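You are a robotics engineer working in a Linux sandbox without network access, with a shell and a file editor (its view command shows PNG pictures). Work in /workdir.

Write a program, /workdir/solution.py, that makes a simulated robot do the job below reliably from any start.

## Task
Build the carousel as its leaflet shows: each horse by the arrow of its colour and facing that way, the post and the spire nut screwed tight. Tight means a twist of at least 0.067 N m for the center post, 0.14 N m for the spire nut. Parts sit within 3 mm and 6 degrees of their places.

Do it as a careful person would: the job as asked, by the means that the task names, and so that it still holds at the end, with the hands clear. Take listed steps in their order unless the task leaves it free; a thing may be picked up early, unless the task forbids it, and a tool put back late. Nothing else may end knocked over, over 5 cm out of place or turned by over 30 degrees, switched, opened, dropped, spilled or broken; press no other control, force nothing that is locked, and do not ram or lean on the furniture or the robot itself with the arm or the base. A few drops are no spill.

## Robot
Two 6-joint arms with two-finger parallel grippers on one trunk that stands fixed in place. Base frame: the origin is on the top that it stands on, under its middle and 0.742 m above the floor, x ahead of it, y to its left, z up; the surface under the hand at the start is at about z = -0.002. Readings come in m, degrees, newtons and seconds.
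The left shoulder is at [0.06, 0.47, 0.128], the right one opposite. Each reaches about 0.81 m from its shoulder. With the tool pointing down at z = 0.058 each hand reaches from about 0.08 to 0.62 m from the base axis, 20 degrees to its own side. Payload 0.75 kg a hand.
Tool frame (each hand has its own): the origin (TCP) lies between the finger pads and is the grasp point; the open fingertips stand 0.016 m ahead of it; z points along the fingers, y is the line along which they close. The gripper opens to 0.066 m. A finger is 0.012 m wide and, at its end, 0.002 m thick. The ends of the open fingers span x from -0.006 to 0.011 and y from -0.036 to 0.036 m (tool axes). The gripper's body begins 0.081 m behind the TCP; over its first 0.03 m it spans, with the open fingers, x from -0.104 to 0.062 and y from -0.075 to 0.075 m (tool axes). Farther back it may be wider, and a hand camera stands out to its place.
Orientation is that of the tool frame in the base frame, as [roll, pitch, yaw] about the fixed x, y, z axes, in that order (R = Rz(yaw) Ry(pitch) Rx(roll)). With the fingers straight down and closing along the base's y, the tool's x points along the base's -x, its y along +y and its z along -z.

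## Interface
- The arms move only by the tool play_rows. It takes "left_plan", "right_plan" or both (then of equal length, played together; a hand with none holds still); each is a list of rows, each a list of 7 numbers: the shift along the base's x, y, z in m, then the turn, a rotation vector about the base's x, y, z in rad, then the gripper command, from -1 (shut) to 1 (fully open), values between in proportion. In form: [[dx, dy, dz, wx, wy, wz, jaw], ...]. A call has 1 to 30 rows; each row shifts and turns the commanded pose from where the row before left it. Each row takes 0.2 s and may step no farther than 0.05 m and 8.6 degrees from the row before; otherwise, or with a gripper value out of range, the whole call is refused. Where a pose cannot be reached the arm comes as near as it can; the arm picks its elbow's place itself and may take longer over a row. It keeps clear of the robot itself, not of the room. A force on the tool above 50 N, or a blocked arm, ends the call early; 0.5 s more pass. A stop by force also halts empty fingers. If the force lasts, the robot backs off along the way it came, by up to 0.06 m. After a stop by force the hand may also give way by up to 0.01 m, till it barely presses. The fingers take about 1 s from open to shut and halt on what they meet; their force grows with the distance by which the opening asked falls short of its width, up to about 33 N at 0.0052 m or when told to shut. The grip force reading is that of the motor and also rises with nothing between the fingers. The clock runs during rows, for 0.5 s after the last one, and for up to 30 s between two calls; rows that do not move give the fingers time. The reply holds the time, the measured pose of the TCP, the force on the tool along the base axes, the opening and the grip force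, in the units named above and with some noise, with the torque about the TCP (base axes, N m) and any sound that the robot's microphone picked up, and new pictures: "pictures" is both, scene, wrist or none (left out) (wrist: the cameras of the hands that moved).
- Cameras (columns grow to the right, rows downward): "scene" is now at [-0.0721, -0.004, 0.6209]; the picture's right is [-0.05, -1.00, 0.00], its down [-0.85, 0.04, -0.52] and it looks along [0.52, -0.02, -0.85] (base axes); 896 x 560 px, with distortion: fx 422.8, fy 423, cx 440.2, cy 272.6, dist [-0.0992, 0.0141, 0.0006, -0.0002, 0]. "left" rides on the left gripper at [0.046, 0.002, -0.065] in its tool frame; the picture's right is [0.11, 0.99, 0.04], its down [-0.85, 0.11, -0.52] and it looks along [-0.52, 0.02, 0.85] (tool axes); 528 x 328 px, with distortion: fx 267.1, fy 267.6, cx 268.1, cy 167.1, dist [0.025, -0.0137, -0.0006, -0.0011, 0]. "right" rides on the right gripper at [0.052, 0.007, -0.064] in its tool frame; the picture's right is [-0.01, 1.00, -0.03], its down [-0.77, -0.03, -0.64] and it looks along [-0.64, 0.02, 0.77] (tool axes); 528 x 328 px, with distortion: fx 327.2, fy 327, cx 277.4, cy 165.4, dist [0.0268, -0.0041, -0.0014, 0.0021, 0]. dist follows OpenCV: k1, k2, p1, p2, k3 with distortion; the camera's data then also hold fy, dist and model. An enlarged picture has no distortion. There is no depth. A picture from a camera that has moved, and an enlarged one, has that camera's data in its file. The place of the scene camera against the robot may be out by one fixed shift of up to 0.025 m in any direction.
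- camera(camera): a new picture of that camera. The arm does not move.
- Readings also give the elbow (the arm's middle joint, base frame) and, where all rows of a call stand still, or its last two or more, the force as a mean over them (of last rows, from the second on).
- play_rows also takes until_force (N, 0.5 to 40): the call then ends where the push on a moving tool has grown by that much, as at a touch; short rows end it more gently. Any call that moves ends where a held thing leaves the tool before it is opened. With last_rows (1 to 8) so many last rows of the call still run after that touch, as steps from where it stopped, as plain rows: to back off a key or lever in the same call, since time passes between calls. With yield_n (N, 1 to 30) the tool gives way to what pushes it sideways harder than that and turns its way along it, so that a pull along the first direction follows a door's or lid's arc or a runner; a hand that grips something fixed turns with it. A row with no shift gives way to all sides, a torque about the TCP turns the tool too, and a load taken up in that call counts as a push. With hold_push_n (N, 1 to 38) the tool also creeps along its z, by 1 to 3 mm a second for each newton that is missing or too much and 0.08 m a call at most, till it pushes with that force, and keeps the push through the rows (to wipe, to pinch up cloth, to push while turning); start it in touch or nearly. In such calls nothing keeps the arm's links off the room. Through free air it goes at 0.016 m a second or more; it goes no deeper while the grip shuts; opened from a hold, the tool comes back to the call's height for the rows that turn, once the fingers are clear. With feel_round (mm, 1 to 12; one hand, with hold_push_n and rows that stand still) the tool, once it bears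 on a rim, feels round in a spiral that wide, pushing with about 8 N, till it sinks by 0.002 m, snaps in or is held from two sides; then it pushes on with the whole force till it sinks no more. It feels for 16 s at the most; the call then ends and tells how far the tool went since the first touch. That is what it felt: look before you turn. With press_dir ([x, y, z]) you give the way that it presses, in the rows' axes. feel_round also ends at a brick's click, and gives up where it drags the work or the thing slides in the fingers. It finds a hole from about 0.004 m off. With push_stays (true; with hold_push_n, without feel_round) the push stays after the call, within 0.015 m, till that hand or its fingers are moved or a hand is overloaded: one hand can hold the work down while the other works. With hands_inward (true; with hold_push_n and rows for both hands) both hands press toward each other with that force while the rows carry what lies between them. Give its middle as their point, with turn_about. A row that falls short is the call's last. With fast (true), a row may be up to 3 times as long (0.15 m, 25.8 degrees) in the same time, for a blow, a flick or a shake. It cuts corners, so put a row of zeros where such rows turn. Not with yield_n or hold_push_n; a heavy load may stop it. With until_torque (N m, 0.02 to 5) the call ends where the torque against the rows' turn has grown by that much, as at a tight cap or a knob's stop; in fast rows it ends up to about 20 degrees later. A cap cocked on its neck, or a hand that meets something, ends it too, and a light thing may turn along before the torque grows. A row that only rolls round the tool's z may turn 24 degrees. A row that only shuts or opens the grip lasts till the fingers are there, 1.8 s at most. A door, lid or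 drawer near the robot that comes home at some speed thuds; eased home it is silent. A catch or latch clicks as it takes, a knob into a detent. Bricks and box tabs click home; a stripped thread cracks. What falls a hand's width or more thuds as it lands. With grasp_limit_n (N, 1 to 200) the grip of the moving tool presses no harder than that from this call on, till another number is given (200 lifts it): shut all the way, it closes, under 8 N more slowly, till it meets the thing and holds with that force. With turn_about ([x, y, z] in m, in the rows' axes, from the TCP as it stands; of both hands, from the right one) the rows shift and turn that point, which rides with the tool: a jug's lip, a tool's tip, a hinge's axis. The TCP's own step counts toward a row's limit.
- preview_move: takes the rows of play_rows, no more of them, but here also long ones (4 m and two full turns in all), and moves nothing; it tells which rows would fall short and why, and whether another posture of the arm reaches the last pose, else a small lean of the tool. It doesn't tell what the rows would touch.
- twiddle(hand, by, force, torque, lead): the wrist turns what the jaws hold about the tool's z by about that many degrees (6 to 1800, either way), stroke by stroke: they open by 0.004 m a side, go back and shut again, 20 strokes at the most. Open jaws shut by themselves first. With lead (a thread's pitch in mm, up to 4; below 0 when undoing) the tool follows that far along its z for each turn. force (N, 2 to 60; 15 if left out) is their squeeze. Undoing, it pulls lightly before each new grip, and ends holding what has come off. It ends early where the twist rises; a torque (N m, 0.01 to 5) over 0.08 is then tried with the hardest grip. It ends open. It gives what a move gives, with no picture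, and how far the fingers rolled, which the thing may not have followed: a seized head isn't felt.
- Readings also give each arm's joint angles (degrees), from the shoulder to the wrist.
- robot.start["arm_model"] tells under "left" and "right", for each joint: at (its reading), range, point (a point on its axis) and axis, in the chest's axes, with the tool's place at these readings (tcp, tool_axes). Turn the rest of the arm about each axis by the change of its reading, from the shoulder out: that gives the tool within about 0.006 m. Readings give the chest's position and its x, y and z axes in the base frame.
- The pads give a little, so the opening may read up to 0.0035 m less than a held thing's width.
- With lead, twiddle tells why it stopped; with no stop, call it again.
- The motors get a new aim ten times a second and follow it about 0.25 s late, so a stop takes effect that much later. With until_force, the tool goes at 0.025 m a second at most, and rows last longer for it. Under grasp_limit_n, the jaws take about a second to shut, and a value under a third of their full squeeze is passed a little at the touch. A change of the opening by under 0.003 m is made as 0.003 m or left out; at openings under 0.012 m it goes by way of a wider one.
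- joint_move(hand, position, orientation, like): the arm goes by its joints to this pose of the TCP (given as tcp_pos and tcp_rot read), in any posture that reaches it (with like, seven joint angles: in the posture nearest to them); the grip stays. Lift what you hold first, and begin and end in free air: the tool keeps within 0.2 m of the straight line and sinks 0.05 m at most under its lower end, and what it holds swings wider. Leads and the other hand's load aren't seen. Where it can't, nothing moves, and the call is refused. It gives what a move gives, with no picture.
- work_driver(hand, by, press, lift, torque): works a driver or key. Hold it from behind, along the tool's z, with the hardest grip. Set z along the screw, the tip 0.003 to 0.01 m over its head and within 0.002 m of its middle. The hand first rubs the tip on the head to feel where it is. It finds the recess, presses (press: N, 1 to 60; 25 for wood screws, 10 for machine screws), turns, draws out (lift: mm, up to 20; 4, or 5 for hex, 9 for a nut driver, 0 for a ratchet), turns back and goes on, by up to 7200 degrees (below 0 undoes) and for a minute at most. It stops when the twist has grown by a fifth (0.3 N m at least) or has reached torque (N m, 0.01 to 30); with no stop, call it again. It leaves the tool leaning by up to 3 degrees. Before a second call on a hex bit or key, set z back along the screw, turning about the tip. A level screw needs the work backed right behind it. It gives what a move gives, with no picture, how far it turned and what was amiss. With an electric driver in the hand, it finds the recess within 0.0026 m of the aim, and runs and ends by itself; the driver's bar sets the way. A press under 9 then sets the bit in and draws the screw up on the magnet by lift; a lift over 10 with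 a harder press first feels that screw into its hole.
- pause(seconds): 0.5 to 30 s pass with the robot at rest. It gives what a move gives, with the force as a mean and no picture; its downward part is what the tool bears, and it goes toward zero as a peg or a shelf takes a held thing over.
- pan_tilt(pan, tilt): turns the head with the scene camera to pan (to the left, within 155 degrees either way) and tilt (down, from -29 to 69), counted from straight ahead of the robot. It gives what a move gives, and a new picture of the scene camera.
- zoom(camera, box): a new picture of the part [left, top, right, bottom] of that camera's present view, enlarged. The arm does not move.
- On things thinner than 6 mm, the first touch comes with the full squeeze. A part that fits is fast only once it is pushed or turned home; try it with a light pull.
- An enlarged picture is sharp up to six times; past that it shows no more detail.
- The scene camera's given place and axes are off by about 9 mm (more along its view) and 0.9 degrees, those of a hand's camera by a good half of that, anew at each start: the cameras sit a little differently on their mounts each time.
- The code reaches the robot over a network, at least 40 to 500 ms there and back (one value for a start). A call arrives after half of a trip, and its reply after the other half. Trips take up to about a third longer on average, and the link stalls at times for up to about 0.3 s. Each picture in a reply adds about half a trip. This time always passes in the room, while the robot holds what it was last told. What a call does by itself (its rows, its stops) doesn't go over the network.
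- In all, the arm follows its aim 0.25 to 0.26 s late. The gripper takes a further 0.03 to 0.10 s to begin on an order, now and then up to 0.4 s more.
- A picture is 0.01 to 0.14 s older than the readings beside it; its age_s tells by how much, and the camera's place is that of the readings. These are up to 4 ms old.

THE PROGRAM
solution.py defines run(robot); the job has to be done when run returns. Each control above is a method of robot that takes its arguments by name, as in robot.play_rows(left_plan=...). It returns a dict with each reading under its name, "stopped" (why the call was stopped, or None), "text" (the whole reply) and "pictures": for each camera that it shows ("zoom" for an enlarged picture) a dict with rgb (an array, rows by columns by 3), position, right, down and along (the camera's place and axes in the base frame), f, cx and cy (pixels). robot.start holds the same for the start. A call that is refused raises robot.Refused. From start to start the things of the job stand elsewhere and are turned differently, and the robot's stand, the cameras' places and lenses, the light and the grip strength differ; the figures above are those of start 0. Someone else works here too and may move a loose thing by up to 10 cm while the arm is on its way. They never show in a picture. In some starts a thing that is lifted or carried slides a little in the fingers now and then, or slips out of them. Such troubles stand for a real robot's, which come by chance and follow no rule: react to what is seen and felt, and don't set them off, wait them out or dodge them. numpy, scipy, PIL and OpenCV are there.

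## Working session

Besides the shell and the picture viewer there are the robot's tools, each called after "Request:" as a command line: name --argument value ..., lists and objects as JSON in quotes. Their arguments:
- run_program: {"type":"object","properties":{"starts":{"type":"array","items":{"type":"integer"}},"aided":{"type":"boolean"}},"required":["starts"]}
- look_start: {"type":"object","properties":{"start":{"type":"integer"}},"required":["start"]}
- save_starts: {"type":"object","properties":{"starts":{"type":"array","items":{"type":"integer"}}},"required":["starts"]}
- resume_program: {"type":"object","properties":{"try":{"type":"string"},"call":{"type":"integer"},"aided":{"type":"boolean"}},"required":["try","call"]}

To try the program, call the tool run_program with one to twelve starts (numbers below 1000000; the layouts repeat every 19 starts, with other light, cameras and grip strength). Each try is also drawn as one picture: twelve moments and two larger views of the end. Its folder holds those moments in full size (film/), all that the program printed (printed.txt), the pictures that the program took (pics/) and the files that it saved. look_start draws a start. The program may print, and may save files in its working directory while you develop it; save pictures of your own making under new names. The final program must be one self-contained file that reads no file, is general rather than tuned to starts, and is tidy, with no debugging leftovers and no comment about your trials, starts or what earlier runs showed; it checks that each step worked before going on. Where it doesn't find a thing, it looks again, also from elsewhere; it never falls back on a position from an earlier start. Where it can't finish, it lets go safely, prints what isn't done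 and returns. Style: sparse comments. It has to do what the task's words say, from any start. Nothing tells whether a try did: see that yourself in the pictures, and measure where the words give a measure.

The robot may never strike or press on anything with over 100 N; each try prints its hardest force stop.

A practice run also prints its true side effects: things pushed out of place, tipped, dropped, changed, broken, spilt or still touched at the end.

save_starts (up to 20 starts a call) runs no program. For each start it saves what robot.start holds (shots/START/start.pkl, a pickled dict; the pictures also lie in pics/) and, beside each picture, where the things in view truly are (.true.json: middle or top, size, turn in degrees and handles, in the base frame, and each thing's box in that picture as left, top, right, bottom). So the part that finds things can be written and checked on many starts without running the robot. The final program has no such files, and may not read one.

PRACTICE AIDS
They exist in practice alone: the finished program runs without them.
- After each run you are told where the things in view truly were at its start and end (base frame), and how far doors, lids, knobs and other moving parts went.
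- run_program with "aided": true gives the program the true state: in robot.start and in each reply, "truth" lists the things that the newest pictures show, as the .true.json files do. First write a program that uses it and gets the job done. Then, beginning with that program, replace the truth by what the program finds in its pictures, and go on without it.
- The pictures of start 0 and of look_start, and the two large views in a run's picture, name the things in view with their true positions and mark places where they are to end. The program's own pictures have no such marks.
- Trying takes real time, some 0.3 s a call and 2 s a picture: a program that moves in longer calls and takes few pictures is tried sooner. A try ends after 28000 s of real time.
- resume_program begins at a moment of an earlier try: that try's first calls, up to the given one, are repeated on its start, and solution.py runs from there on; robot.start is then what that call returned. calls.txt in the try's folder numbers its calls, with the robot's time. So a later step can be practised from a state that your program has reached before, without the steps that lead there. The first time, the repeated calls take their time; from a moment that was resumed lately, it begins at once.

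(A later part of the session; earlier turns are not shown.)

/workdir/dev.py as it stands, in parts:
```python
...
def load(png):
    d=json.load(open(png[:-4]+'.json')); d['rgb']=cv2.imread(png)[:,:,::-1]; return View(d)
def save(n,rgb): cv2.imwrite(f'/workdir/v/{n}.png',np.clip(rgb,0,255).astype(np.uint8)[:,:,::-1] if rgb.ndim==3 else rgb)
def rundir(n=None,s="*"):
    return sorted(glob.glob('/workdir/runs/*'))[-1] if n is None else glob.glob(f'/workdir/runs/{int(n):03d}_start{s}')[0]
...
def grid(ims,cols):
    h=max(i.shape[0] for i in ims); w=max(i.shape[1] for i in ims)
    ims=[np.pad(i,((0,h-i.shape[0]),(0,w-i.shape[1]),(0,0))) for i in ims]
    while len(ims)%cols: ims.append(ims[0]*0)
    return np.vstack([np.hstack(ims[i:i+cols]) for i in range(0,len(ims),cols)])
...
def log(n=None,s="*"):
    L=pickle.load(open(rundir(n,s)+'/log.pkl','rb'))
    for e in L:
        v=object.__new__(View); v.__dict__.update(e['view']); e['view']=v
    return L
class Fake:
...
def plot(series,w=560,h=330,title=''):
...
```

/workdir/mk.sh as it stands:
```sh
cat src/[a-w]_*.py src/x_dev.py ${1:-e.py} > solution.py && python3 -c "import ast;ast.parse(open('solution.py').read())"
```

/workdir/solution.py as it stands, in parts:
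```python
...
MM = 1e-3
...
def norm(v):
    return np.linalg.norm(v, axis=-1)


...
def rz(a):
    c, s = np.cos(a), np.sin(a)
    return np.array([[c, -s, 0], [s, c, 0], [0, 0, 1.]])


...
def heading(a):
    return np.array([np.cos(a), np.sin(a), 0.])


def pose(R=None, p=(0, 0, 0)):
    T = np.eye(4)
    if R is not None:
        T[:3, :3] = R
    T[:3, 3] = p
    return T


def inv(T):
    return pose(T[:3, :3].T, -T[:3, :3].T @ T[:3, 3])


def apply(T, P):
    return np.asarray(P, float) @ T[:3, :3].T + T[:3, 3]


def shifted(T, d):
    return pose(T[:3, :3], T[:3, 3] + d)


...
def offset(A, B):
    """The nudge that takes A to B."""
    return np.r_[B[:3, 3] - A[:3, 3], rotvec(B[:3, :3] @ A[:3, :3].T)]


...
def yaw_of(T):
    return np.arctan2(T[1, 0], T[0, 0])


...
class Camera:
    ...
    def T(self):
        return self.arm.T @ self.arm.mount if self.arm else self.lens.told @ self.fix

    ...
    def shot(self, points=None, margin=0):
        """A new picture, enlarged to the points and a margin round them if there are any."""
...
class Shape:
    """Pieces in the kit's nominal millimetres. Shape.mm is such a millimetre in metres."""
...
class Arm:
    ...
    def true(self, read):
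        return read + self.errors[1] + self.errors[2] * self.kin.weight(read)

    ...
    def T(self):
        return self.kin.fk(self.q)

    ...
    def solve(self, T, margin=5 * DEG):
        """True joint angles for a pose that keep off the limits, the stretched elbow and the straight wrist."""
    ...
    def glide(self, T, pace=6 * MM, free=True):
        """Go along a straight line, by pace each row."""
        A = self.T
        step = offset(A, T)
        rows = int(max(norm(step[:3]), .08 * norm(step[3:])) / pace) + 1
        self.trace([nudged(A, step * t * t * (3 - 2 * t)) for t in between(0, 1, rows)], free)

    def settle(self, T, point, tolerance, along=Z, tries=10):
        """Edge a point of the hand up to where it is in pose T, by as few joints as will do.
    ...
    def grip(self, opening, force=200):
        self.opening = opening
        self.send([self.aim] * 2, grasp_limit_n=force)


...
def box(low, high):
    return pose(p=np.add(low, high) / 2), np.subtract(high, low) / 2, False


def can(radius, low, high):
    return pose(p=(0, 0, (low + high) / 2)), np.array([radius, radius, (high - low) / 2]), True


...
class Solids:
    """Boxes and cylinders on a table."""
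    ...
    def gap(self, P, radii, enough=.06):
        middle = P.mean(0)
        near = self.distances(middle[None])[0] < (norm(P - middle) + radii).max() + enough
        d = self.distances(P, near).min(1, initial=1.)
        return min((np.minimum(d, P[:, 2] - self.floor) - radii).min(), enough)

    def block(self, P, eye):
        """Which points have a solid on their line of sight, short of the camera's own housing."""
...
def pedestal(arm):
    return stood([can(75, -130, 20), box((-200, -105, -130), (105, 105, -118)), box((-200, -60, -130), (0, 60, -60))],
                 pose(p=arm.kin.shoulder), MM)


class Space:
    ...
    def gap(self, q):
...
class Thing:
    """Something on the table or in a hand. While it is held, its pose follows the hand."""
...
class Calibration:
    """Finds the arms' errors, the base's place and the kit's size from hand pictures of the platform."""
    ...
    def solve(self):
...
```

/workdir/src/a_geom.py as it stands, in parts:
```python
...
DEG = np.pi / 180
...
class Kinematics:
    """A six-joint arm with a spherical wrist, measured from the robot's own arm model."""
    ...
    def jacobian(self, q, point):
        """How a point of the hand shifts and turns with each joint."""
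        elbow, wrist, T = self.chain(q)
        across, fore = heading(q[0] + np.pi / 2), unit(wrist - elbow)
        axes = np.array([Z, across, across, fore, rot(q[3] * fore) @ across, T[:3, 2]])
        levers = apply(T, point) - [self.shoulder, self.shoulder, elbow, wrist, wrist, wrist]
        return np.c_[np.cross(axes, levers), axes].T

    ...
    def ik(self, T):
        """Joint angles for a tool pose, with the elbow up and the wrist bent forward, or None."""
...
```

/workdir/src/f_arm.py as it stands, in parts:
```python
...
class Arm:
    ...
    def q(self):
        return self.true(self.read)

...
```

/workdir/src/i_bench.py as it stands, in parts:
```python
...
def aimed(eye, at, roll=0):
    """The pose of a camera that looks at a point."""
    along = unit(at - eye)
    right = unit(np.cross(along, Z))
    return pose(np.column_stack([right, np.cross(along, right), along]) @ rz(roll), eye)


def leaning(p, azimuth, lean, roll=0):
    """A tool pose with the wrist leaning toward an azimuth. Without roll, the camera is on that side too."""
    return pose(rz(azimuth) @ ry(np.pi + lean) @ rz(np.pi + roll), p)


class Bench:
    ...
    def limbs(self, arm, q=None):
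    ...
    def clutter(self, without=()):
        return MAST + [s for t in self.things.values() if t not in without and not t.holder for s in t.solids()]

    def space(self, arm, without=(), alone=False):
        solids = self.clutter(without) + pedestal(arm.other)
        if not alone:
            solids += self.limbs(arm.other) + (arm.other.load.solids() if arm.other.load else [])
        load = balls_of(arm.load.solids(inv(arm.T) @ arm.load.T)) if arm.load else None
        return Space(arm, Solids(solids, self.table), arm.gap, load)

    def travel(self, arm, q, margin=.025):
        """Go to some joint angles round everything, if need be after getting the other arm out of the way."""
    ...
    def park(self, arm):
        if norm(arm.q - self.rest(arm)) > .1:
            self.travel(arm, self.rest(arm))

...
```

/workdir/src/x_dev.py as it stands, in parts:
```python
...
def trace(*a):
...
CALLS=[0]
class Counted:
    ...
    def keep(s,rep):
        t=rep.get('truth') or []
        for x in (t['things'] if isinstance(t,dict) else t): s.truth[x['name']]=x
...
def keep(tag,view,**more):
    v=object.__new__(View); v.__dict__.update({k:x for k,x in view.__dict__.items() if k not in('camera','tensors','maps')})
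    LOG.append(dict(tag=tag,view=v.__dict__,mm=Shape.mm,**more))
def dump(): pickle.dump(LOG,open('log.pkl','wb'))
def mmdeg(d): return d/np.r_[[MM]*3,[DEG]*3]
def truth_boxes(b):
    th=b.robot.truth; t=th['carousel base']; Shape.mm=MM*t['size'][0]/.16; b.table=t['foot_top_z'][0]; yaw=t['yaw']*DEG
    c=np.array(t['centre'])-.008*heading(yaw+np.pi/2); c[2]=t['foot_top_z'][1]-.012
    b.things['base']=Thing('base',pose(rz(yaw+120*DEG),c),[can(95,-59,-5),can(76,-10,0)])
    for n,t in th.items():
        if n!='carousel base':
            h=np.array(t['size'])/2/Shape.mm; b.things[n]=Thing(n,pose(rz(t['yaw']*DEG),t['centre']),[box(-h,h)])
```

Request:
run_program --starts '[0]' --aided true

```text
start 0: the program ran to its end; ended at 132 s after 142 calls; force stops 0; side effects: none; picture: runs/011_start0/film.png
truly, at the start (base frame, m): carousel base middle [0.336, 0.009, 0.034], turned -102.0 degrees; white carousel horse middle [0.153, 0.357, 0.056], turned 9.0 degrees; blue carousel horse middle [0.183, 0.171, 0.056], turned 9.0 degrees; yellow carousel horse middle [0.161, 0.311, 0.056], turned 9.0 degrees; black carousel horse middle [0.19, 0.124, 0.056], turned 9.0 degrees; pink carousel horse middle [0.168, 0.264, 0.056], turned 9.0 degrees; green carousel horse middle [0.175, 0.217, 0.056], turned 9.0 degrees; mirror drum middle [0.35, 0.308, 0.051], turned -136.0 degrees; ceiling disc middle [0.325, -0.194, 0.015], turned -78.0 degrees; striped canopy middle [0.317, -0.417, 0.021], turned 33.0 degrees; canopy collar middle [0.494, -0.195, 0.004], turned 9.0 degrees; center post middle [0.289, 0.183, 0.093], turned 150.0 degrees; spire nut middle [0.469, -0.127, 0.009], turned 145.0 degrees; post holder middle [0.289, 0.183, 0.014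], turned -92.0 degrees; horse holder middle [0.17, 0.24, 0.008], turned -81.0 degrees; carousel leaflet middle [0.632, -0.068, 0.127], turned -80.0 degrees
truly, at the end (base frame, m): carousel base middle [0.336, 0.009, 0.034], turned -102.0 degrees; white carousel horse middle [0.153, 0.357, 0.056], turned 9.0 degrees; blue carousel horse middle [0.183, 0.171, 0.056], turned 9.0 degrees; yellow carousel horse middle [0.161, 0.311, 0.056], turned 9.0 degrees; black carousel horse middle [0.19, 0.124, 0.056], turned 9.0 degrees; pink carousel horse middle [0.168, 0.264, 0.056], turned 9.0 degrees; green carousel horse middle [0.175, 0.217, 0.056], turned 9.0 degrees; mirror drum middle [0.35, 0.308, 0.051], turned -136.0 degrees; ceiling disc middle [0.325, -0.194, 0.015], turned -78.0 degrees; striped canopy middle [0.317, -0.417, 0.021], turned 33.0 degrees; canopy collar middle [0.494, -0.195, 0.004], turned 9.0 degrees; center post middle [0.289, 0.183, 0.093], turned 150.0 degrees; spire nut middle [0.469, -0.127, 0.009], turned 145.0 degrees; post holder middle [0.289, 0.183, 0.014], turned -92.0 degrees; horse holder middle [0.17, 0.24, 0.008], turned -81.0 degrees; carousel leaflet middle [0.632, -0.068, 0.127], turned -80.0 degrees
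```

```bash
cd /workdir && cat > t.py <<'E'
from dev import *
L=pickle.load(open(rundir()+'/log.pkl','rb')); K=Kinematics(Fake(0).start,'left')
tag=np.array([e[0] for e in L]); a=np.array([e[1] for e in L])/DEG; q=np.array([e[2] for e in L])/DEG; n=np.arange(len(q)); dq=np.diff(q,axis=0,prepend=q[:1])
save('a',grid([plot([(n[m],(q-a)[m,j]) for m in ((dq[:,j]>.1)&(tag!=''),(dq[:,j]<-.1)&(tag!=''))],900,330,str(j)) for j in range(6)],2))
E
python3 t.py
```

```text
(no output)
```

View /workdir/v/a.png

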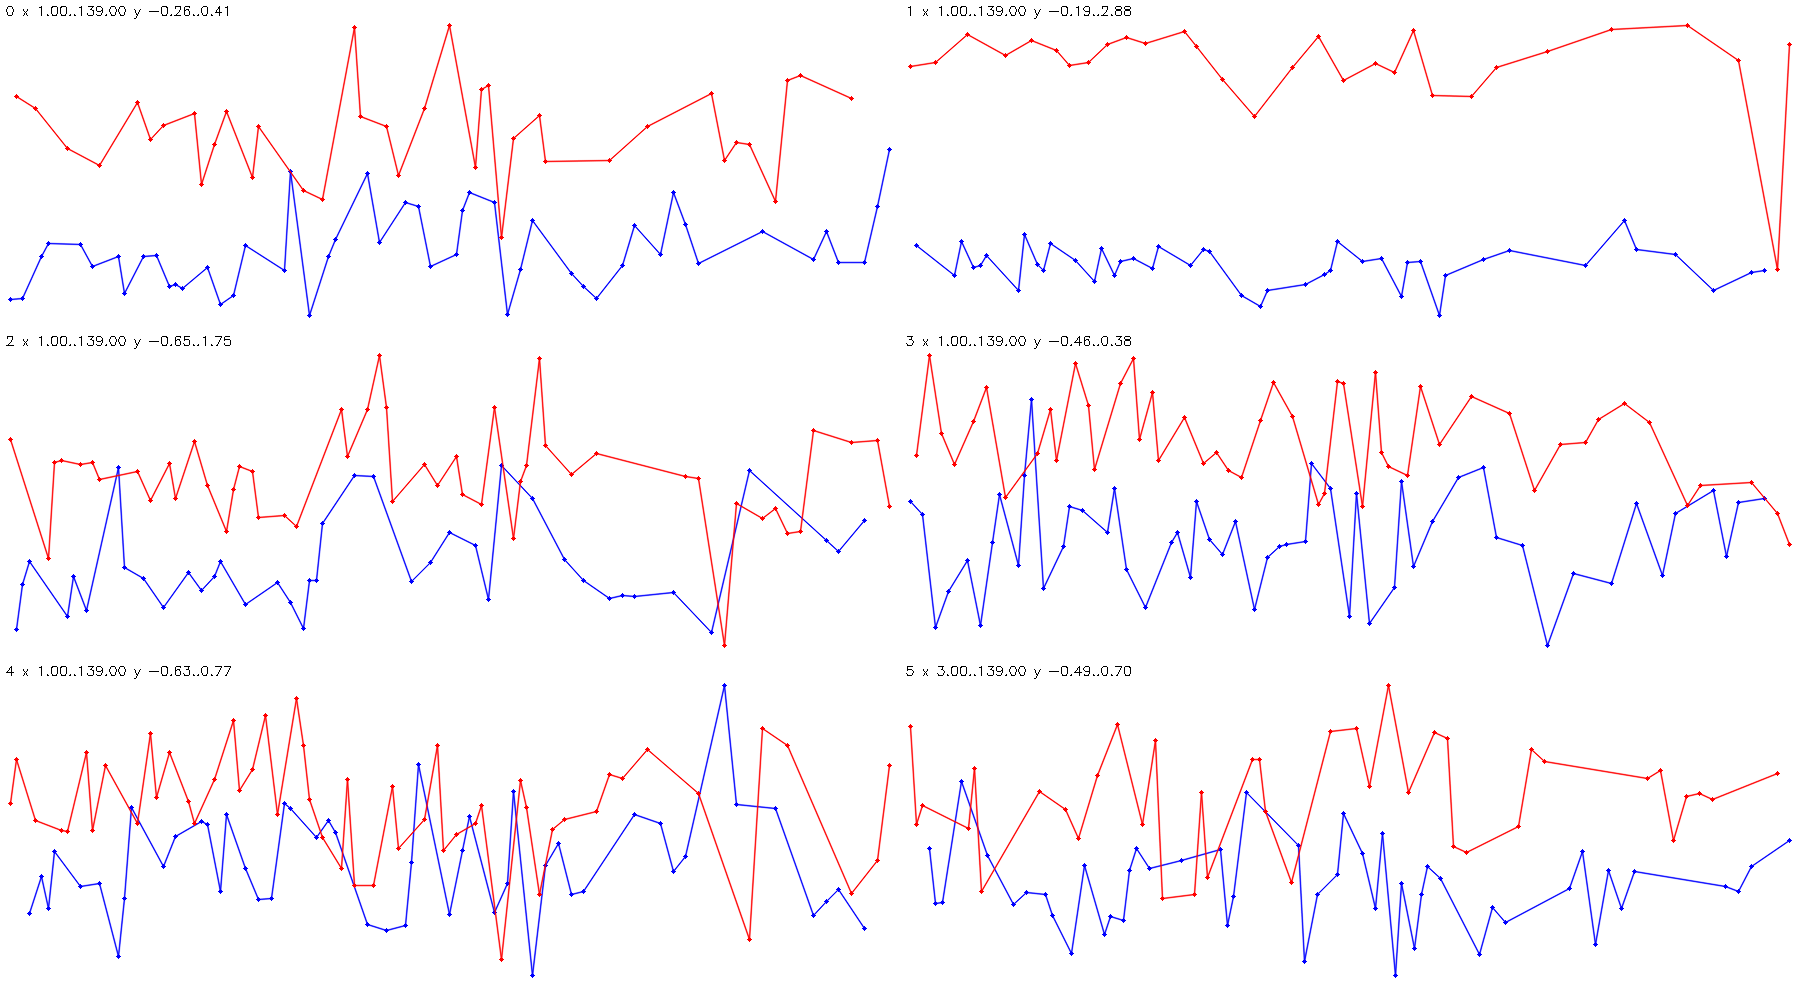

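```bash
cd /workdir && cat > t.py <<'E'
from dev import *
L=pickle.load(open(rundir()+'/log.pkl','rb')); K=Kinematics(Fake(0).start,'left')
tag=np.array([e[0] for e in L]); a=np.array([e[1] for e in L]); q=np.array([e[2] for e in L]); dq=np.diff(q,axis=0,prepend=q[:1]); da=np.diff(a,axis=0,prepend=a[:1])
s=np.sign(dq)*(np.abs(dq)>.03*DEG); m=tag=='jm'
hi=np.array([np.median((q-a)[m&(s[:,j]<0),j]) for j in range(6)]); lo=np.array([np.median((q-a)[m&(s[:,j]>0),j]) for j in range(6)])
o=(hi+lo)/2; b=(hi-lo)/2; print(o/DEG,b/DEG)
r=(q-a-o+s*b)
for i in list(range(1,30))+list(range(45,90)):
    print(i,tag[i],' '.join('%5.1f'%x for x in da[i]/DEG),'|',' '.join('%5.2f'%x if k else '    .' for x,k in zip(r[i]/DEG,s[i])),'|',mmdeg(K.jacobian(q[i],[0,0,0])@r[i]) if s[i,:5].all() else '')
E
python3 t.py
```

```text
[-0.    1.5   0.29  0.01  0.04  0.  ] [0.15 1.1  0.39 0.14 0.17 0.15]
1 jm   0.1  -4.1  -1.9   0.4  -1.7  -0.1 | -0.07 -0.15  0.38  0.09 -0.01 -0.12 | [-0.81  1.05 -0.76  0.23  0.01  0.05]
2 jm  -1.7   4.2   1.9  -1.9  -0.3  -0.0 |  0.10  0.15 -0.42 -0.06  0.20  0.30 | [ 0.9  -0.5   0.97 -0.09  0.01 -0.21]
3 jm   1.8   0.1   0.3   1.8   0.1  -1.6 | -0.07  0.07 -0.05  0.05 -0.02  0.37 | [-0.31 -0.43 -0.32  0.04 -0.06 -0.44]
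4 jm  -0.2   0.1   0.1  -1.9   1.7  -0.1 |     .  0.01  0.14  0.23 -0.20 -0.03 | 
5 jm  -1.8  -4.1  -0.2   1.6  -2.0  -0.2 |  0.07 -0.11  0.33 -0.28 -0.09  0.05 | [-0.61  0.66 -0.83  0.02  0.3   0.01]
6 jm   1.7   0.0  -0.1  -1.8   1.8   0.4 |  0.03 -0.18     .  0.00 -0.02  0.18 | 
7 jm   0.1  -0.1   0.1   1.9   0.4   1.5 |  0.06     . -0.61 -0.17 -0.17 -0.05 | 
8 jm  -0.1   4.2  -2.5  -1.7  -0.2   0.3 |  0.19 -0.17  0.19 -0.09  0.10 -0.04 | [0.81 1.53 0.47 0.08 0.13 0.22]
9 jm   0.0  -0.2  -0.1   0.0  -1.9  -0.1 |     .  0.20  0.21  0.23 -0.14     . | 
10 jm  -1.8  -4.3   2.3   2.0  -0.1   0.1 | -0.02  0.18 -0.31 -0.08 -0.15     . | [ 0.15 -1.73  0.2  -0.3  -0.01  0.15]
11 jm   0.1   4.3   0.1  -2.2   0.0  -0.3 | -0.12 -0.08  0.02  0.04 -0.22  0.45 | [-0.7  -0.95  0.68 -0.25 -0.16 -0.57]
12 jm   0.4   0.1  -2.3   1.8   2.1  -0.1 |  0.05 -0.06  0.17 -0.27 -0.07 -0.05 | [-0.57  0.16 -0.41 -0.06  0.27  0.08]
13 jm  -0.0   0.1   2.2  -1.6  -1.8  -1.7 |     .  0.04 -0.26  0.14  0.23  0.20 | 
14 jm   1.6  -0.3  -2.0   1.7  -0.1   0.2 |  0.00     .  0.19 -0.03 -0.14 -0.30 | 
15 jm  -1.8   0.3  -0.3   0.3   1.7   0.0 | -0.06     .  0.04  0.11 -0.05  0.15 | 
16 jm   0.0  -4.5   0.3  -2.3  -1.6  -0.1 |     . -0.04     . -0.19  0.17 -0.07 | 
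17 jm  -0.1   0.3  -0.3  -0.1   0.1  -0.0 |     .     . -0.04 -0.21     . -0.14 | 
18 jm   1.7   4.2  -0.0   2.0   1.4   0.0 |  0.02 -0.32  0.92 -0.09 -0.41     . | [-0.78  1.58 -2.04  0.14  0.16 -0.01]
19 jm   0.3  -0.3   2.4   0.3   0.3   2.0 | -0.06  0.27  0.09  0.17 -0.12 -0.05 | [ 0.18 -0.28 -2.81  0.28 -0.06 -0.01]
20 jm  -0.1  -3.9  -0.0  -0.1  -0.0  -0.3 |     .  0.12 -0.71  0.39  0.32     . | 
21 jm  -1.8   3.8  -2.2  -2.0  -0.3   0.4 |  0.08 -0.05  0.12 -0.06 -0.11  0.00 | [ 0.49  0.23 -0.14 -0.06  0.04  0.08]
22 jm   1.9   0.2   2.3   1.7   0.3  -0.4 |  0.03 -0.11  0.00 -0.16 -0.44     . | [ 0.25 -1.47  1.02 -0.57 -0.07 -0.25]
23 jm  -0.5  -0.0  -2.4  -1.6  -1.8  -1.4 |  0.00  0.17 -0.13  0.07  0.33  0.10 | [ 0.    0.64 -0.96  0.38  0.07 -0.1 ]
24 jm   0.4  -4.1  -0.1  -0.3  -0.3   1.3 |  0.03  0.01 -0.08 -0.08  0.02 -0.01 | [ 0.05 -0.17  0.34 -0.07  0.05  0.03]
25 jm  -1.9  -0.0   2.4   2.1   1.9   0.3 |  0.03 -0.01 -0.24 -0.04  0.03 -0.09 | [ 0.36 -0.52  1.38 -0.22 -0.04  0.12]
26 jm   1.5  -0.0  -2.1   0.1  -1.7   0.1 | -0.04 -0.14  0.18  0.08  0.23 -0.14 | [-0.69  1.35  0.21  0.27  0.04  0.1 ]
27 jm   0.2   4.3  -0.2  -2.1   2.0  -1.8 | -0.04 -0.01 -0.11  0.21  0.17  0.03 | [ 0.23  0.38  0.65  0.13 -0.17 -0.06]
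28 jm   0.3  -0.0   0.1   1.9  -0.0   1.3 | -0.05  0.06     .  0.07  0.26 -0.25 | 
29 jm  -0.3  -4.4   2.3  -1.8  -1.9  -1.6 | -0.09 -0.11  0.05  0.08  0.00 -0.09 | [-0.59  0.07  0.69 -0.02 -0.09  0.  ]
45 row  -0.1   3.8   2.1   1.6   0.3   2.2 |  0.22 -0.06 -0.20 -0.13  0.31  0.13 | [ 1.18  1.04  1.54 -0.    0.14  0.09]
46 row   0.1  -4.1  -1.9   0.4  -1.7  -0.1 |     .  0.06 -0.35  0.09  0.50     . | 
47 row  -1.7   4.2   1.9  -1.9  -0.3  -0.0 | -0.12  0.11 -0.42 -0.09  0.27 -0.32 | [-1.1  -0.95  1.23 -0.07  0.08  0.19]
48 row   1.8   0.1   0.3   1.8   0.1  -1.6 | -0.11  0.09 -0.01 -0.02  0.01  0.10 | [-0.94 -0.49 -0.71  0.07  0.05 -0.21]
49 row  -0.2   0.1   0.1  -1.9   1.7  -0.1 |     .  0.05 -0.02 -0.05  0.17 -0.25 | 
50 row  -1.8  -4.1  -0.2   1.6  -2.0  -0.2 | -0.14 -0.29  0.45 -0.06 -0.17 -0.06 | [-1.77  0.52  0.11 -0.04  0.06 -0.09]
51 row   1.7   0.0  -0.1  -1.8   1.8   0.4 |  0.03     . -0.29 -0.11  0.25  0.18 | 
52 row   0.1  -0.1   0.1   1.9   0.4   1.5 |  0.07 -0.33  0.47  0.03  0.19 -0.14 | [-0.32  2.56  0.34  0.31  0.1   0.21]
53 row  -0.1   4.2  -2.5  -1.7  -0.2   0.3 |     . -0.38  0.63 -0.13 -0.32 -0.02 | 
54 row   0.0  -0.2  -0.1   0.0  -1.9  -0.1 |  0.16 -0.07  0.24     .  0.10     . | 
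55 row  -1.8  -4.3   2.3   2.0  -0.1   0.1 |  0.26 -0.69  0.86 -0.22 -0.41  0.41 | [ 0.68  2.44  1.45 -0.28  0.09 -0.17]
56 row   0.1   4.3   0.1  -2.2   0.0  -0.3 |  0.05 -0.50  0.85  0.04     .  0.24 | 
57 row   0.4   0.1  -2.3   1.8   2.1  -0.1 |  0.22 -0.33  0.62 -0.07 -0.25  0.24 | [ 1.04  1.92 -0.45  0.03  0.07 -0.03]
58 row  -0.0   0.1   2.2  -1.6  -1.8  -1.7 |     .     .  0.84  0.15 -0.41  0.02 | 
59 row   1.6  -0.3  -2.0   1.7  -0.1   0.2 |  0.06     .  1.08 -0.04 -0.42     . | 
60 row  -1.8   0.3  -0.3   0.3   1.7   0.0 |  0.03     .  0.64 -0.03 -0.28     . | 
61 row   0.0  -4.5   0.3  -2.3  -1.6  -0.1 |     . -0.16 -0.14  0.05  0.07 -0.12 | 
62 row  -0.1   0.3  -0.3  -0.1   0.1  -0.0 | -0.09 -0.54     .  0.44 -0.23 -0.27 | 
63 row   1.7   4.2  -0.0   2.0   1.4   0.0 |  0.15 -0.27  1.11 -0.02 -0.25  0.19 | [ 0.06  3.13 -3.6   0.54  0.24 -0.05]
64 row   0.3  -0.3   2.4   0.3   0.3   2.0 | -0.03     . -0.03  0.20  0.05 -0.28 | 
65 row  -0.1  -3.9  -0.0  -0.1  -0.0  -0.3 |  0.14  0.16     . -0.21  0.52  0.02 | 
66 row  -1.8   3.8  -2.2  -2.0  -0.3   0.4 |  0.07 -0.16  0.17 -0.17 -0.09 -0.01 | [-0.12  0.36  0.47 -0.13  0.14  0.07]
67 row   1.9   0.2   2.3   1.7   0.3  -0.4 |  0.00 -0.11  0.13  0.13     .     . | 
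68 row  -0.5  -0.0  -2.4  -1.6  -1.8  -1.4 |  0.09  0.20 -0.00  0.15  0.27  0.35 | [ 0.95  1.2  -1.82  0.49  0.01 -0.25]
69 row   0.4  -4.1  -0.1  -0.3  -0.3   1.3 |     . -0.30     .  0.15 -0.24  0.07 | 
70 row  -1.9  -0.0   2.4   2.1   1.9   0.3 |  0.27 -0.38  0.38 -0.24 -0.20  0.32 | [ 1.04  1.37  1.34 -0.27  0.13 -0.08]
71 row   1.5  -0.0  -2.1   0.1  -1.7   0.1 |  0.03     .  0.24  0.12 -0.16 -0.16 | 
72 row   0.2   4.3  -0.2  -2.1   2.0  -1.8 |  0.13 -0.02 -0.08 -0.21  0.10  0.36 | [ 0.34  0.29  0.6  -0.07  0.18 -0.25]
73 row   0.3  -0.0   0.1   1.9  -0.0   1.3 |  0.17     .  0.69 -0.27  0.27  0.16 | 
74 row  -0.3  -4.4   2.3  -1.8  -1.9  -1.6 | -0.07 -0.12  0.27  0.18 -0.11  0.12 | [-0.21  0.57 -0.4   0.11 -0.16 -0.18]
75 row  -1.7   4.4  -2.1  -0.2  -0.2   2.0 |  0.12  0.01 -0.16 -0.05 -0.02 -0.07 | [ 1.01 -0.24  0.77 -0.18 -0.    0.18]
76 row  -0.1  -0.2   2.3  -0.1   0.2  -0.1 |  0.13     . -0.18 -0.10  0.19  0.24 | 
77 row   1.9  -3.9  -2.5   1.9   1.7  -1.9 |  0.15 -0.22  0.64 -0.16 -0.19  0.54 | [ 0.13  1.69 -1.53  0.17  0.2  -0.4 ]
78 row  -1.9   4.0   2.5   0.4  -1.8   1.5 | -0.23 -0.39  0.93  0.15 -0.77 -0.34 | [-1.66  0.15 -1.42 -0.17 -0.21  0.09]
79 row   1.9   0.1   0.1  -2.0   1.6   0.2 | -0.11 -0.03     . -0.12 -0.05  0.04 | 
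80 row  -1.4  -4.4  -0.4   1.7   0.3  -1.7 |  0.00  0.22 -0.44 -0.10  0.39  0.10 | [-0.22 -0.36  0.38  0.13  0.15 -0.1 ]
81 row   1.5   4.1  -2.1  -1.8  -1.9   1.7 | -0.01 -0.01  0.03  0.14  0.10 -0.23 | [ 0.23  0.58 -0.05  0.15 -0.07  0.23]
82 row  -0.3  -0.1  -0.4  -0.1  -0.1  -0.1 | -0.03     .  0.16  0.11 -0.03 -0.01 | 
83 row   0.3  -4.0   2.6   1.8   1.7   0.2 |  0.11 -0.47  0.66  0.03 -0.50  0.11 | [ 0.66  1.2   0.59 -0.26 -0.15 -0.  ]
84 row  -1.6   4.2  -2.6  -1.5  -1.5  -1.9 |  0.05 -0.58  1.05 -0.03 -0.45  0.34 | [-0.5   2.27 -0.41  0.01  0.01 -0.29]
85 row  -0.3  -0.0   0.1  -0.1   1.4   1.6 | -0.05 -0.16  0.33     .  0.03  0.06 | 
86 row   0.4  -0.1   0.0   0.0  -1.7  -1.6 | -0.05     .     .     . -0.14  0.32 | 
87 row  -0.2  -0.0   0.2   1.6   2.1   0.2 |     .     . -0.01  0.16  0.14 -0.12 | 
88 row   0.0   0.2   2.3   0.3  -2.1  -0.3 |  0.20 -0.17  0.16     . -0.09     . | 
89 row   1.7  -4.0  -2.5  -2.0   1.7  -0.1 | -0.01 -0.47  0.09  0.11 -0.11 -0.14 | [ 0.05  0.55  3.71 -0.41 -0.27  0.14]
```

```bash
cd /workdir
cat >> src/i_bench.py <<'E'

    def vantage(self, arm, points, rises, distances, cost=None, without=(), besides=()):
        """Joint angles from which the hand's camera sees the points, clear of everything and of some more solids."""
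        points = np.reshape(points, (-1, 3))
        at, unmount, options = points.mean(0), inv(arm.mount), []
        for azimuth, (i, rise), (k, far), roll in itertools.product(
                np.arange(0, 360, 15) * DEG, enumerate(rises), enumerate(distances), np.arange(90, 271, 45) * DEG):
            way = heading(azimuth) * np.cos(rise * DEG) + Z * np.sin(rise * DEG)
            q = arm.solve(aimed(at + far * way, at, roll) @ unmount, 8 * DEG)
            if q is not None and abs(q[3]) < 100 * DEG:
                options.append((.3 * (i + k) + .2 * norm(q[[3, 5]]) + (cost(way) if cost else 0), q, at + far * way))
        space = self.space(arm, besides=besides)
        screens = Solids(self.clutter(without) + self.limbs(arm.other) + list(besides))
        best = None
        for price, q, eye in sorted(options, key=lambda o: o[0]):
            if best and price > best[0]:
                break
            price += 4 * screens.block(points, eye).mean()
            if (not best or price < best[0]) and space.gap(q) > .025:
                best = price, q
        return best and best[1]
E
python3 - <<'E'
s=open('/workdir/src/i_bench.py').read()
s=s.replace('''without=(), alone=False):
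        solids = self.clutter(without) + pedestal(arm.other)''','''without=(), alone=False, besides=()):
        solids = self.clutter(without) + pedestal(arm.other) + list(besides)''')
open('/workdir/src/i_bench.py','w').write(s)
s=open('/workdir/src/x_dev.py').read()
s+='''
import json,glob,io
def fill_truth(robot):
    c=np.array(robot.truth['carousel base']['centre'][:2]) if 'carousel base' in robot.truth else None
    for n in range(19):
        th={}
        for f in glob.glob(f'/workdir/shots/{n+19}/pics/*.true.json')+glob.glob(f'/workdir/shots/{n}/pics/*.true.json'):
            for t in json.load(open(f))['things']: th[t['name']]=t
        if all(norm(np.subtract(th[k]['centre'],t['centre'])[:2])<.003 for k,t in robot.truth.items() if k in th and 'horse' not in k):
            for k in th: robot.truth.setdefault(k,th[k])
            return n
class _P(pickle.Pickler):
    def persistent_id(s,o):
        if isinstance(o,Counted): return 'robot'
        if isinstance(o,(type,Shape)) or callable(o):
            for k,v in globals().items():
                if v is o and (isinstance(o,Shape) or getattr(o,'__module__','')==trace.__module__): return k
def checkpoint(b,name):
    f=open(name+'.state','wb'); _P(f).dump((b,Shape.mm,CALLS[0],b.robot.truth)); f.close(); print('CHECKPOINT',name,CALLS[0],flush=True)
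def restore(robot,path):
    u=pickle.Unpickler(open(glob.glob('/workdir/runs/'+path+'.state')[0],'rb')); u.persistent_load=lambda k: robot if k=='robot' else globals()[k]
    b,Shape.mm,CALLS[0],robot.truth=u.load(); return b
'''
s=s.replace("b.things[n]=Thing(n,pose(rz(t['yaw']*DEG),t['centre']),[box(-h,h)])","b.things[n]=Thing(n,pose(rz(t['yaw']*DEG),t['centre']),[box(-h,h)] if 'ho' in n or 'leaf' in n else [can(h[0],-h[2],h[2])])")
open('/workdir/src/x_dev.py','w').write(s)
E
cat > e.py <<'E'
def run(robot):
    robot=Counted(robot); fill_truth(robot); b=Bench(robot); truth_boxes(b)
    for a in b.arms: b.park(a)
    keep('scene',b.scene.shot()); truth_boxes(b); B0=b.things['base'].T
    c=Calibration(b)
    for a in b.arms: c.run(a); b.park(a)
    D=c.base.T@inv(B0)
    for t in b.things.values():
        if t is not c.base: t.T=D@t.T
    checkpoint(b,'cal')
    try: show(b)
    finally: dump()
def show(b):
    L,R=b.arms; B=b.things['base']
    for tag,p,m,rise,far in (('stud',.006,.012,12,.13),('base',-.03,.09,15,.22)):
        p=B.T[:3,3]+Z*p; q=b.vantage(R,p,[rise,rise+10],[far,far+.04],without=[B]); b.travel(R,q); keep(tag,R.camera.shot(p,m),T=B.T)
    for n,a,down,w,lift,spots in (('black carousel horse',L,4,20,.03,[(0,.06),(-.04,.015)]),('center post',L,10,20,.04,[(-.08,.015),(.015,.015),(.07,.03)]),('mirror drum',L,-2,56,.01,[(0,.06),(-.05,.025)]),
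            ('ceiling disc',R,-5,40,.01,[(0,.05)]),('striped canopy',R,-6,46,.01,[(0,.05)]),('canopy collar',R,-7,48,.01,[(0,.018)])):
        t=b.things[n]; o=a.other; h=t.solids()[0][1][2]; p=t.T[:3,3]+Z*(h-down*MM); az=np.arctan2(*(a.kin.shoulder-p)[1::-1])
        G=leaning(p,yaw_of(t.T)+np.pi if 'horse' in n else az,0)
        a.grip(w*MM); b.travel(a,a.solve(shifted(G,Z*.06))); a.glide(shifted(G,Z*.025)); a.glide(shifted(G,Z*.003),3*MM); a.settle(G,[0,0,0],[1*MM,1*MM,DEG,DEG],tries=5)
        keep(n+' pre',a.camera.shot(),T=t.T,tool=a.T)
        a.grip(0); trace(n,'gap',a.gap*1000,a.reply[a.side+'_finger_force']); T=t.T; t.holder=a; t.T=T; a.load=t
        a.glide(shifted(G,Z*lift),2*MM,free=False); a.glide(shifted(G,Z*(lift+.05)))
        S=leaning([.22,.09 if a is L else -.09,.2+2*h*.6],np.arctan2(a.kin.shoulder[1],-.16)+(np.pi/2 if 'horse' in n else 0),0)
        b.travel(a,a.solve(S)); keep(n+' own',a.camera.shot(),T=t.T,tool=a.T)
        for k,(z,m) in enumerate(spots):
            for rise in (0,-25) if z<=0 else (0,):
                p=apply(t.T,Z*z); want=heading(np.arctan2(a.kin.shoulder[1],-.16)+np.pi)
                q=b.vantage(o,p,[rise,rise+10],[.19,.23] if m>.03 else [.15,.19],lambda w:-10*w@want)
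                if q is None: trace('no view'); continue
                b.travel(o,q); keep(n+' %d %d'%(k,rise),o.camera.shot(p,m),T=t.T,tool=a.T)
        if 'horse' in n:
            p=apply(t.T,Z*0); b.travel(o,b.vantage(o,p,[0],[.19],lambda w:-10*w@want)); keep('grip side',o.camera.shot(a.T[:3,3]+Z*.03,.06),tool=a.T)
            b.travel(a,a.solve(S@pose(rz(np.pi/2)))); keep(n+' end',o.camera.shot(p,.06),T=t.T); keep('grip front',o.camera.shot(a.T[:3,3]+Z*.03,.06),tool=a.T); keep(n+' endtab',o.camera.shot(p-.04*Z,.015),T=t.T)
        b.park(o); b.travel(a,a.solve(shifted(G,Z*(lift+.05)))); up={'black carousel horse':.013,'center post':.029}.get(n,.004)
        a.glide(shifted(G,Z*up)); G=T@inv(t.local); e=a.settle(shifted(G,Z*up),[0,0,2*h],[.5*MM,1.5*MM,DEG,DEG]); a.glide(shifted(G,-Z*.001),1*MM,free=False); trace('put',e*1000,mmdeg(offset(G,a.T)))
        keep(n+' put',b.scene.shot(t.T[:3,3],.09))
        a.grip(w*MM); t.holder=a.load=None; t.T=T; a.glide(shifted(G,Z*.06))
E
sh mk.sh
```

```text
(no output)
```

Request:
run_program --starts '[0]' --aided true

```text
start 0: the program crashed; ended at 140 s after 47 calls; force stops 0; side effects: none; picture: runs/012_start0/film.png
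truly, at the start (base frame, m): carousel base middle [0.336, 0.009, 0.034], turned -102.0 degrees; white carousel horse middle [0.153, 0.357, 0.056], turned 9.0 degrees; blue carousel horse middle [0.183, 0.171, 0.056], turned 9.0 degrees; yellow carousel horse middle [0.161, 0.311, 0.056], turned 9.0 degrees; black carousel horse middle [0.19, 0.124, 0.056], turned 9.0 degrees; pink carousel horse middle [0.168, 0.264, 0.056], turned 9.0 degrees; green carousel horse middle [0.175, 0.217, 0.056], turned 9.0 degrees; mirror drum middle [0.35, 0.308, 0.051], turned -136.0 degrees; ceiling disc middle [0.325, -0.194, 0.015], turned -78.0 degrees; striped canopy middle [0.317, -0.417, 0.021], turned 33.0 degrees; canopy collar middle [0.494, -0.195, 0.004], turned 9.0 degrees; center post middle [0.289, 0.183, 0.093], turned 150.0 degrees; spire nut middle [0.469, -0.127, 0.009], turned 145.0 degrees; post holder middle [0.289, 0.183, 0.014], turned -92.0 degrees; horse holder middle [0.17, 0.24, 0.008], turned -81.0 degrees; carousel leaflet middle [0.632, -0.068, 0.127], turned -80.0 degrees
truly, at the end (base frame, m): carousel base middle [0.336, 0.009, 0.034], turned -102.0 degrees; white carousel horse middle [0.153, 0.357, 0.056], turned 9.0 degrees; blue carousel horse middle [0.183, 0.171, 0.056], turned 9.0 degrees; yellow carousel horse middle [0.161, 0.311, 0.056], turned 9.0 degrees; black carousel horse middle [0.19, 0.124, 0.056], turned 9.0 degrees; pink carousel horse middle [0.168, 0.264, 0.056], turned 9.0 degrees; green carousel horse middle [0.175, 0.217, 0.056], turned 9.0 degrees; mirror drum middle [0.35, 0.308, 0.051], turned -136.0 degrees; ceiling disc middle [0.325, -0.194, 0.015], turned -78.0 degrees; striped canopy middle [0.317, -0.417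, 0.021], turned 33.0 degrees; canopy collar middle [0.494, -0.195, 0.004], turned 9.0 degrees; center post middle [0.289, 0.183, 0.093], turned 150.0 degrees; spire nut middle [0.469, -0.127, 0.009], turned 145.0 degrees; horse holder middle [0.17, 0.24, 0.008], turned -81.0 degrees; post holder middle [0.289, 0.183, 0.014], turned -92.0 degrees
c5 cal left [#1 0.82 n277 st0] 41.66 [ -1.3   -2.33 -11.98 -10.04  -1.11  16.58]
c8 cal left [#2 0.89 n312 st0] 22.88 [  2.14  -7.52  15.09 -19.24  -5.34 -14.57]
c10 cal left [#3 0.88 n311 st0] 5.86 [ 1.56 -2.91  0.75 -6.58  8.72 -2.72]
c12 cal left [#4 0.90 n317 st0] 3.29 [-0.81  0.03 -1.31 -2.37 -4.47  2.59]
c15 cal left [#5 0.90 n318 st0] 2.12 [-0.61 -1.6   1.42 -5.43  3.77 -4.39]
c17 cal left [#6 0.90 n313 st0] 1.80 [ 0.29  1.27 -0.75  3.29 -0.08  1.19]
c19 cal left [#7 0.90 n317 st0] 1.46 [-0.2  -0.18  0.43 -2.03  0.51 -1.91]
c21 cal left [#8 0.91 n318 st0] 1.51 [-0.26  0.51 -0.68 -2.75  1.29 -0.73]
c23 cal left [#9 0.89 n280 st0] 1.32 [ 0.21 -0.15  0.16 -3.26  8.62 -0.54]
c27 cal right [#10 0.79 n246 st0] 34.75 [  8.16 -16.61  -8.85 -50.44 -42.4  116.29]
c30 cal right [#11 0.89 n314 st0] 14.52 [-13.28  -3.95   0.17  -1.08  -6.65  -7.86]
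c33 cal right [#12 0.91 n305 st0] 4.99 [-0.62 -1.25 -2.79 -9.66 -1.64 -5.82]
c35 cal right [#13 0.92 n298 st0] 2.82 [-0.96 -1.4  -1.35 -4.99  2.8  -0.74]
c38 cal right [#14 0.89 n278 st0] 1.68 [ 0.55  0.73  0.17 -3.51 -3.83  0.77]
c40 cal right [#15 0.91 n319 st0] 1.59 [-0.09 -0.15  0.23 -1.62 -7.11 -2.46]
c42 cal right [#16 0.90 n249 st0] 1.40 [ 0.07  0.14  0.18  0.1  -0.07 -0.23]
c44 cal right [#17 0.89 n314 st0] 1.50 [-0.08  0.09 -0.42  1.89 -1.5   0.23]
c46 cal right [#18 0.89 n314 st0] 1.31 [-0.17 -0.09 -0.18  0.96 -0.09 -0.11]
CHECKPOINT cal 47
Traceback (most recent call last):
  File "solution.py", line 1143, in run
    try: show(b)
         ~~~~^^^
  File "solution.py", line 1148, in show
    p=B.T[:3,3]+Z*p; q=b.vantage(R,p,[rise,rise+10],[far,far+.04],without=[B]); b.travel(R,q); keep(tag,R.camera.shot(p,m),T=B.T)
                                                                                ~~~~~~~~^^^^^
  File "solution.py", line 915, in travel
    if space.gap(q) >= min(margin * part, self.space(arm, alone=True).gap(q)):
       ~~~~~~~~~^^^
  File "solution.py", line 784, in gap
    elbow, wrist, T = self.arm.kin.chain(q)
                      ~~~~~~~~~~~~~~~~~~^^^
  File "solution.py", line 129, in chain
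    R = rz(q[0])
           ~^^^
TypeError: 'NoneType' object is not subscriptable
```

```bash
cd /workdir && wc -l src/* && cat > t.py <<'E'
from dev import *
b=restore(Fake(0),'012_start0/cal'); L,R=b.arms; B=b.things['base']
p=B.T[:3,3]+Z*.006; az=np.arctan2(*(R.kin.shoulder-p)[1::-1])
for rise in (0,12,22,35):
  for da in (0,-30,-60):
    way=heading(az+da*DEG)*np.cos(rise*DEG)+Z*np.sin(rise*DEG); T=aimed(p+.15*way,p,np.pi)@inv(R.mount); q=R.kin.ik(T); print(rise,da,q/DEG,b.space(R).gap(q))
E
python3 t.py
```

```text
  185 src/a_geom.py
   85 src/b_view.py
  109 src/c_shape.py
  154 src/e_fit.py
  147 src/f_arm.py
  155 src/g_room.py
   30 src/h_kit.py
   90 src/i_bench.py
  105 src/j_calib.py
   72 src/x_dev.py
 1132 total
0 0 [  59.87   12.53  124.14 -169.92    7.32  168.52] -0.0066758624615784225
0 -30 [ 77.72  18.44 114.41 -78.01  36.89 109.24] -0.006675862461578998
0 -60 [ 84.77  34.15  86.55 -55.86  68.63 110.29] -0.0066758624615789915
12 0 [ 59.98  11.37 114.72  -5.7   15.45   3.92] 0.0013743517060378731
12 -30 [ 74.45  16.55 106.79 -47.37  38.22  76.88] 0.0013743517060380674
12 -60 [ 81.1   30.97  82.79 -42.02  67.72  97.16] 0.0013743517060381299
22 0 [ 60.06  13.42 104.66  -3.12  33.42   1.  ] 0.012510275244226352
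22 -30 [ 71.4   17.59  98.34 -27.78  46.47  56.39] 0.012510275244226477
22 -60 [ 77.35  29.98  78.14 -30.23  69.81  86.25] 0.012510275244226477
35 0 [60.18 19.59 88.8  -2.35 56.09 -0.27] 0.02658794033269681
35 -30 [ 67.4   22.25  84.63 -12.33  62.36  40.61] 0.02658794033269674
35 -60 [ 71.88  31.16  69.96 -15.83  76.32  73.81] 0.02658794033269678
```

```bash
cd /workdir && python3 - <<'E'
s=open('e.py').read()
open('e_cal.py','w').write(s[:s.index("    try: show")].replace("def run(","def calibrated(")+"    return b\n")
s='''def run(robot):
    b=restore(Counted(robot),'012_start0/cal')
'''+s[s.index("    try: show"):]
s=s.replace("(('stud',.006,.012,12,.13),('base',-.03,.09,15,.22))","(('stud',.006,.012,12,.2),('base',-.03,.09,20,.3))")
open('e.py','w').write(s)
E
sh mk.sh
```

```text
(no output)
```

Request:
resume_program --try "012_start0" --call 47 --aided true

```text
start 0: the program ran to its end; ended at 535 s after 192 calls; force stops 0; side effects: none; picture: runs/013_start0/film.png
truly, at the start (base frame, m): carousel base middle [0.336, 0.009, 0.034], turned -102.0 degrees; white carousel horse middle [0.153, 0.357, 0.056], turned 9.0 degrees; blue carousel horse middle [0.183, 0.171, 0.056], turned 9.0 degrees; yellow carousel horse middle [0.161, 0.311, 0.056], turned 9.0 degrees; black carousel horse middle [0.19, 0.124, 0.056], turned 9.0 degrees; pink carousel horse middle [0.168, 0.264, 0.056], turned 9.0 degrees; green carousel horse middle [0.175, 0.217, 0.056], turned 9.0 degrees; mirror drum middle [0.35, 0.308, 0.051], turned -136.0 degrees; ceiling disc middle [0.325, -0.194, 0.015], turned -78.0 degrees; striped canopy middle [0.317, -0.417, 0.021], turned 33.0 degrees; canopy collar middle [0.494, -0.195, 0.004], turned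 9.0 degrees; center post middle [0.289, 0.183, 0.093], turned 150.0 degrees; spire nut middle [0.469, -0.127, 0.009], turned 145.0 degrees; post holder middle [0.289, 0.183, 0.014], turned -92.0 degrees; horse holder middle [0.17, 0.24, 0.008], turned -81.0 degrees; carousel leaflet middle [0.632, -0.068, 0.127], turned -80.0 degrees
truly, at the end (base frame, m): carousel base middle [0.336, 0.009, 0.034], turned -102.0 degrees; white carousel horse middle [0.153, 0.358, 0.056], turned 8.0 degrees; blue carousel horse middle [0.181, 0.171, 0.056], turned 8.0 degrees; yellow carousel horse middle [0.16, 0.311, 0.056], turned 8.0 degrees; black carousel horse middle [0.188, 0.124, 0.056], turned 9.0 degrees; pink carousel horse middle [0.167, 0.265, 0.056], turned 8.0 degrees; green carousel horse middle [0.174, 0.218, 0.056], turned 8.0 degrees; mirror drum middle [0.35, 0.309, 0.051], turned -136.0 degrees; ceiling disc middle [0.327, -0.194, 0.015], turned -76.0 degrees; striped canopy middle [0.318, -0.417, 0.021], turned 34.0 degrees; canopy collar middle [0.494, -0.195, 0.004], turned 9.0 degrees; center post middle [0.288, 0.184, 0.093], turned 150.0 degrees; spire nut middle [0.469, -0.127, 0.009], turned 145.0 degrees; carousel leaflet middle [0.632, -0.068, 0.127], turned -80.0 degrees; horse holder middle [0.169, 0.241, 0.008], turned -82.0 degrees; post holder middle [0.289, 0.183, 0.014], turned -92.0 degrees
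c59 black carousel horse gap 2.80 32.90
c85 put 0.12 [ 0.73 -1.23  6.15 -1.11 -0.08  0.13]
c96 center post gap 5.20 33.40
c123 put 2.84 [-1.12  0.34 -0.16 -0.18  0.   -0.06]
c134 mirror drum gap 37.70 33.30
c153 put 0.21 [-0.8   0.82 -0.03 -0.03 -0.29 -0.18]
c165 ceiling disc gap 21.30 32.80
c183 put 0.01 [ 1.28 -0.39  0.12  0.13 -0.25  0.11]
c194 striped canopy gap 22.50 32.50
c209 put 0.13 [ 0.78  0.76  0.19  0.14 -0.61 -0.06]
c221 canopy collar gap 27.30 33.20
c236 put 0.44 [ 0.02 -0.32  0.06  0.46 -0.13 -0.16]
```

```bash
cd /workdir && cat > t.py <<'E'
from dev import *
L=log(13); ims=[]
for i,e in enumerate(L):
    if 'pre' in e['tag'] and 'horse' not in e['tag'] or 'put' in e['tag'] and 'horse' not in e['tag']: continue
    im=cv2.resize(e['view'].rgb,(396,246),interpolation=cv2.INTER_AREA); cv2.putText(im,'%d %s'%(i,e['tag'][-14:]),(3,14),0,.5,(255,255,0)); ims.append(im)
save('a',grid(ims,5))
E
python3 t.py
```

```text
(no output)
```

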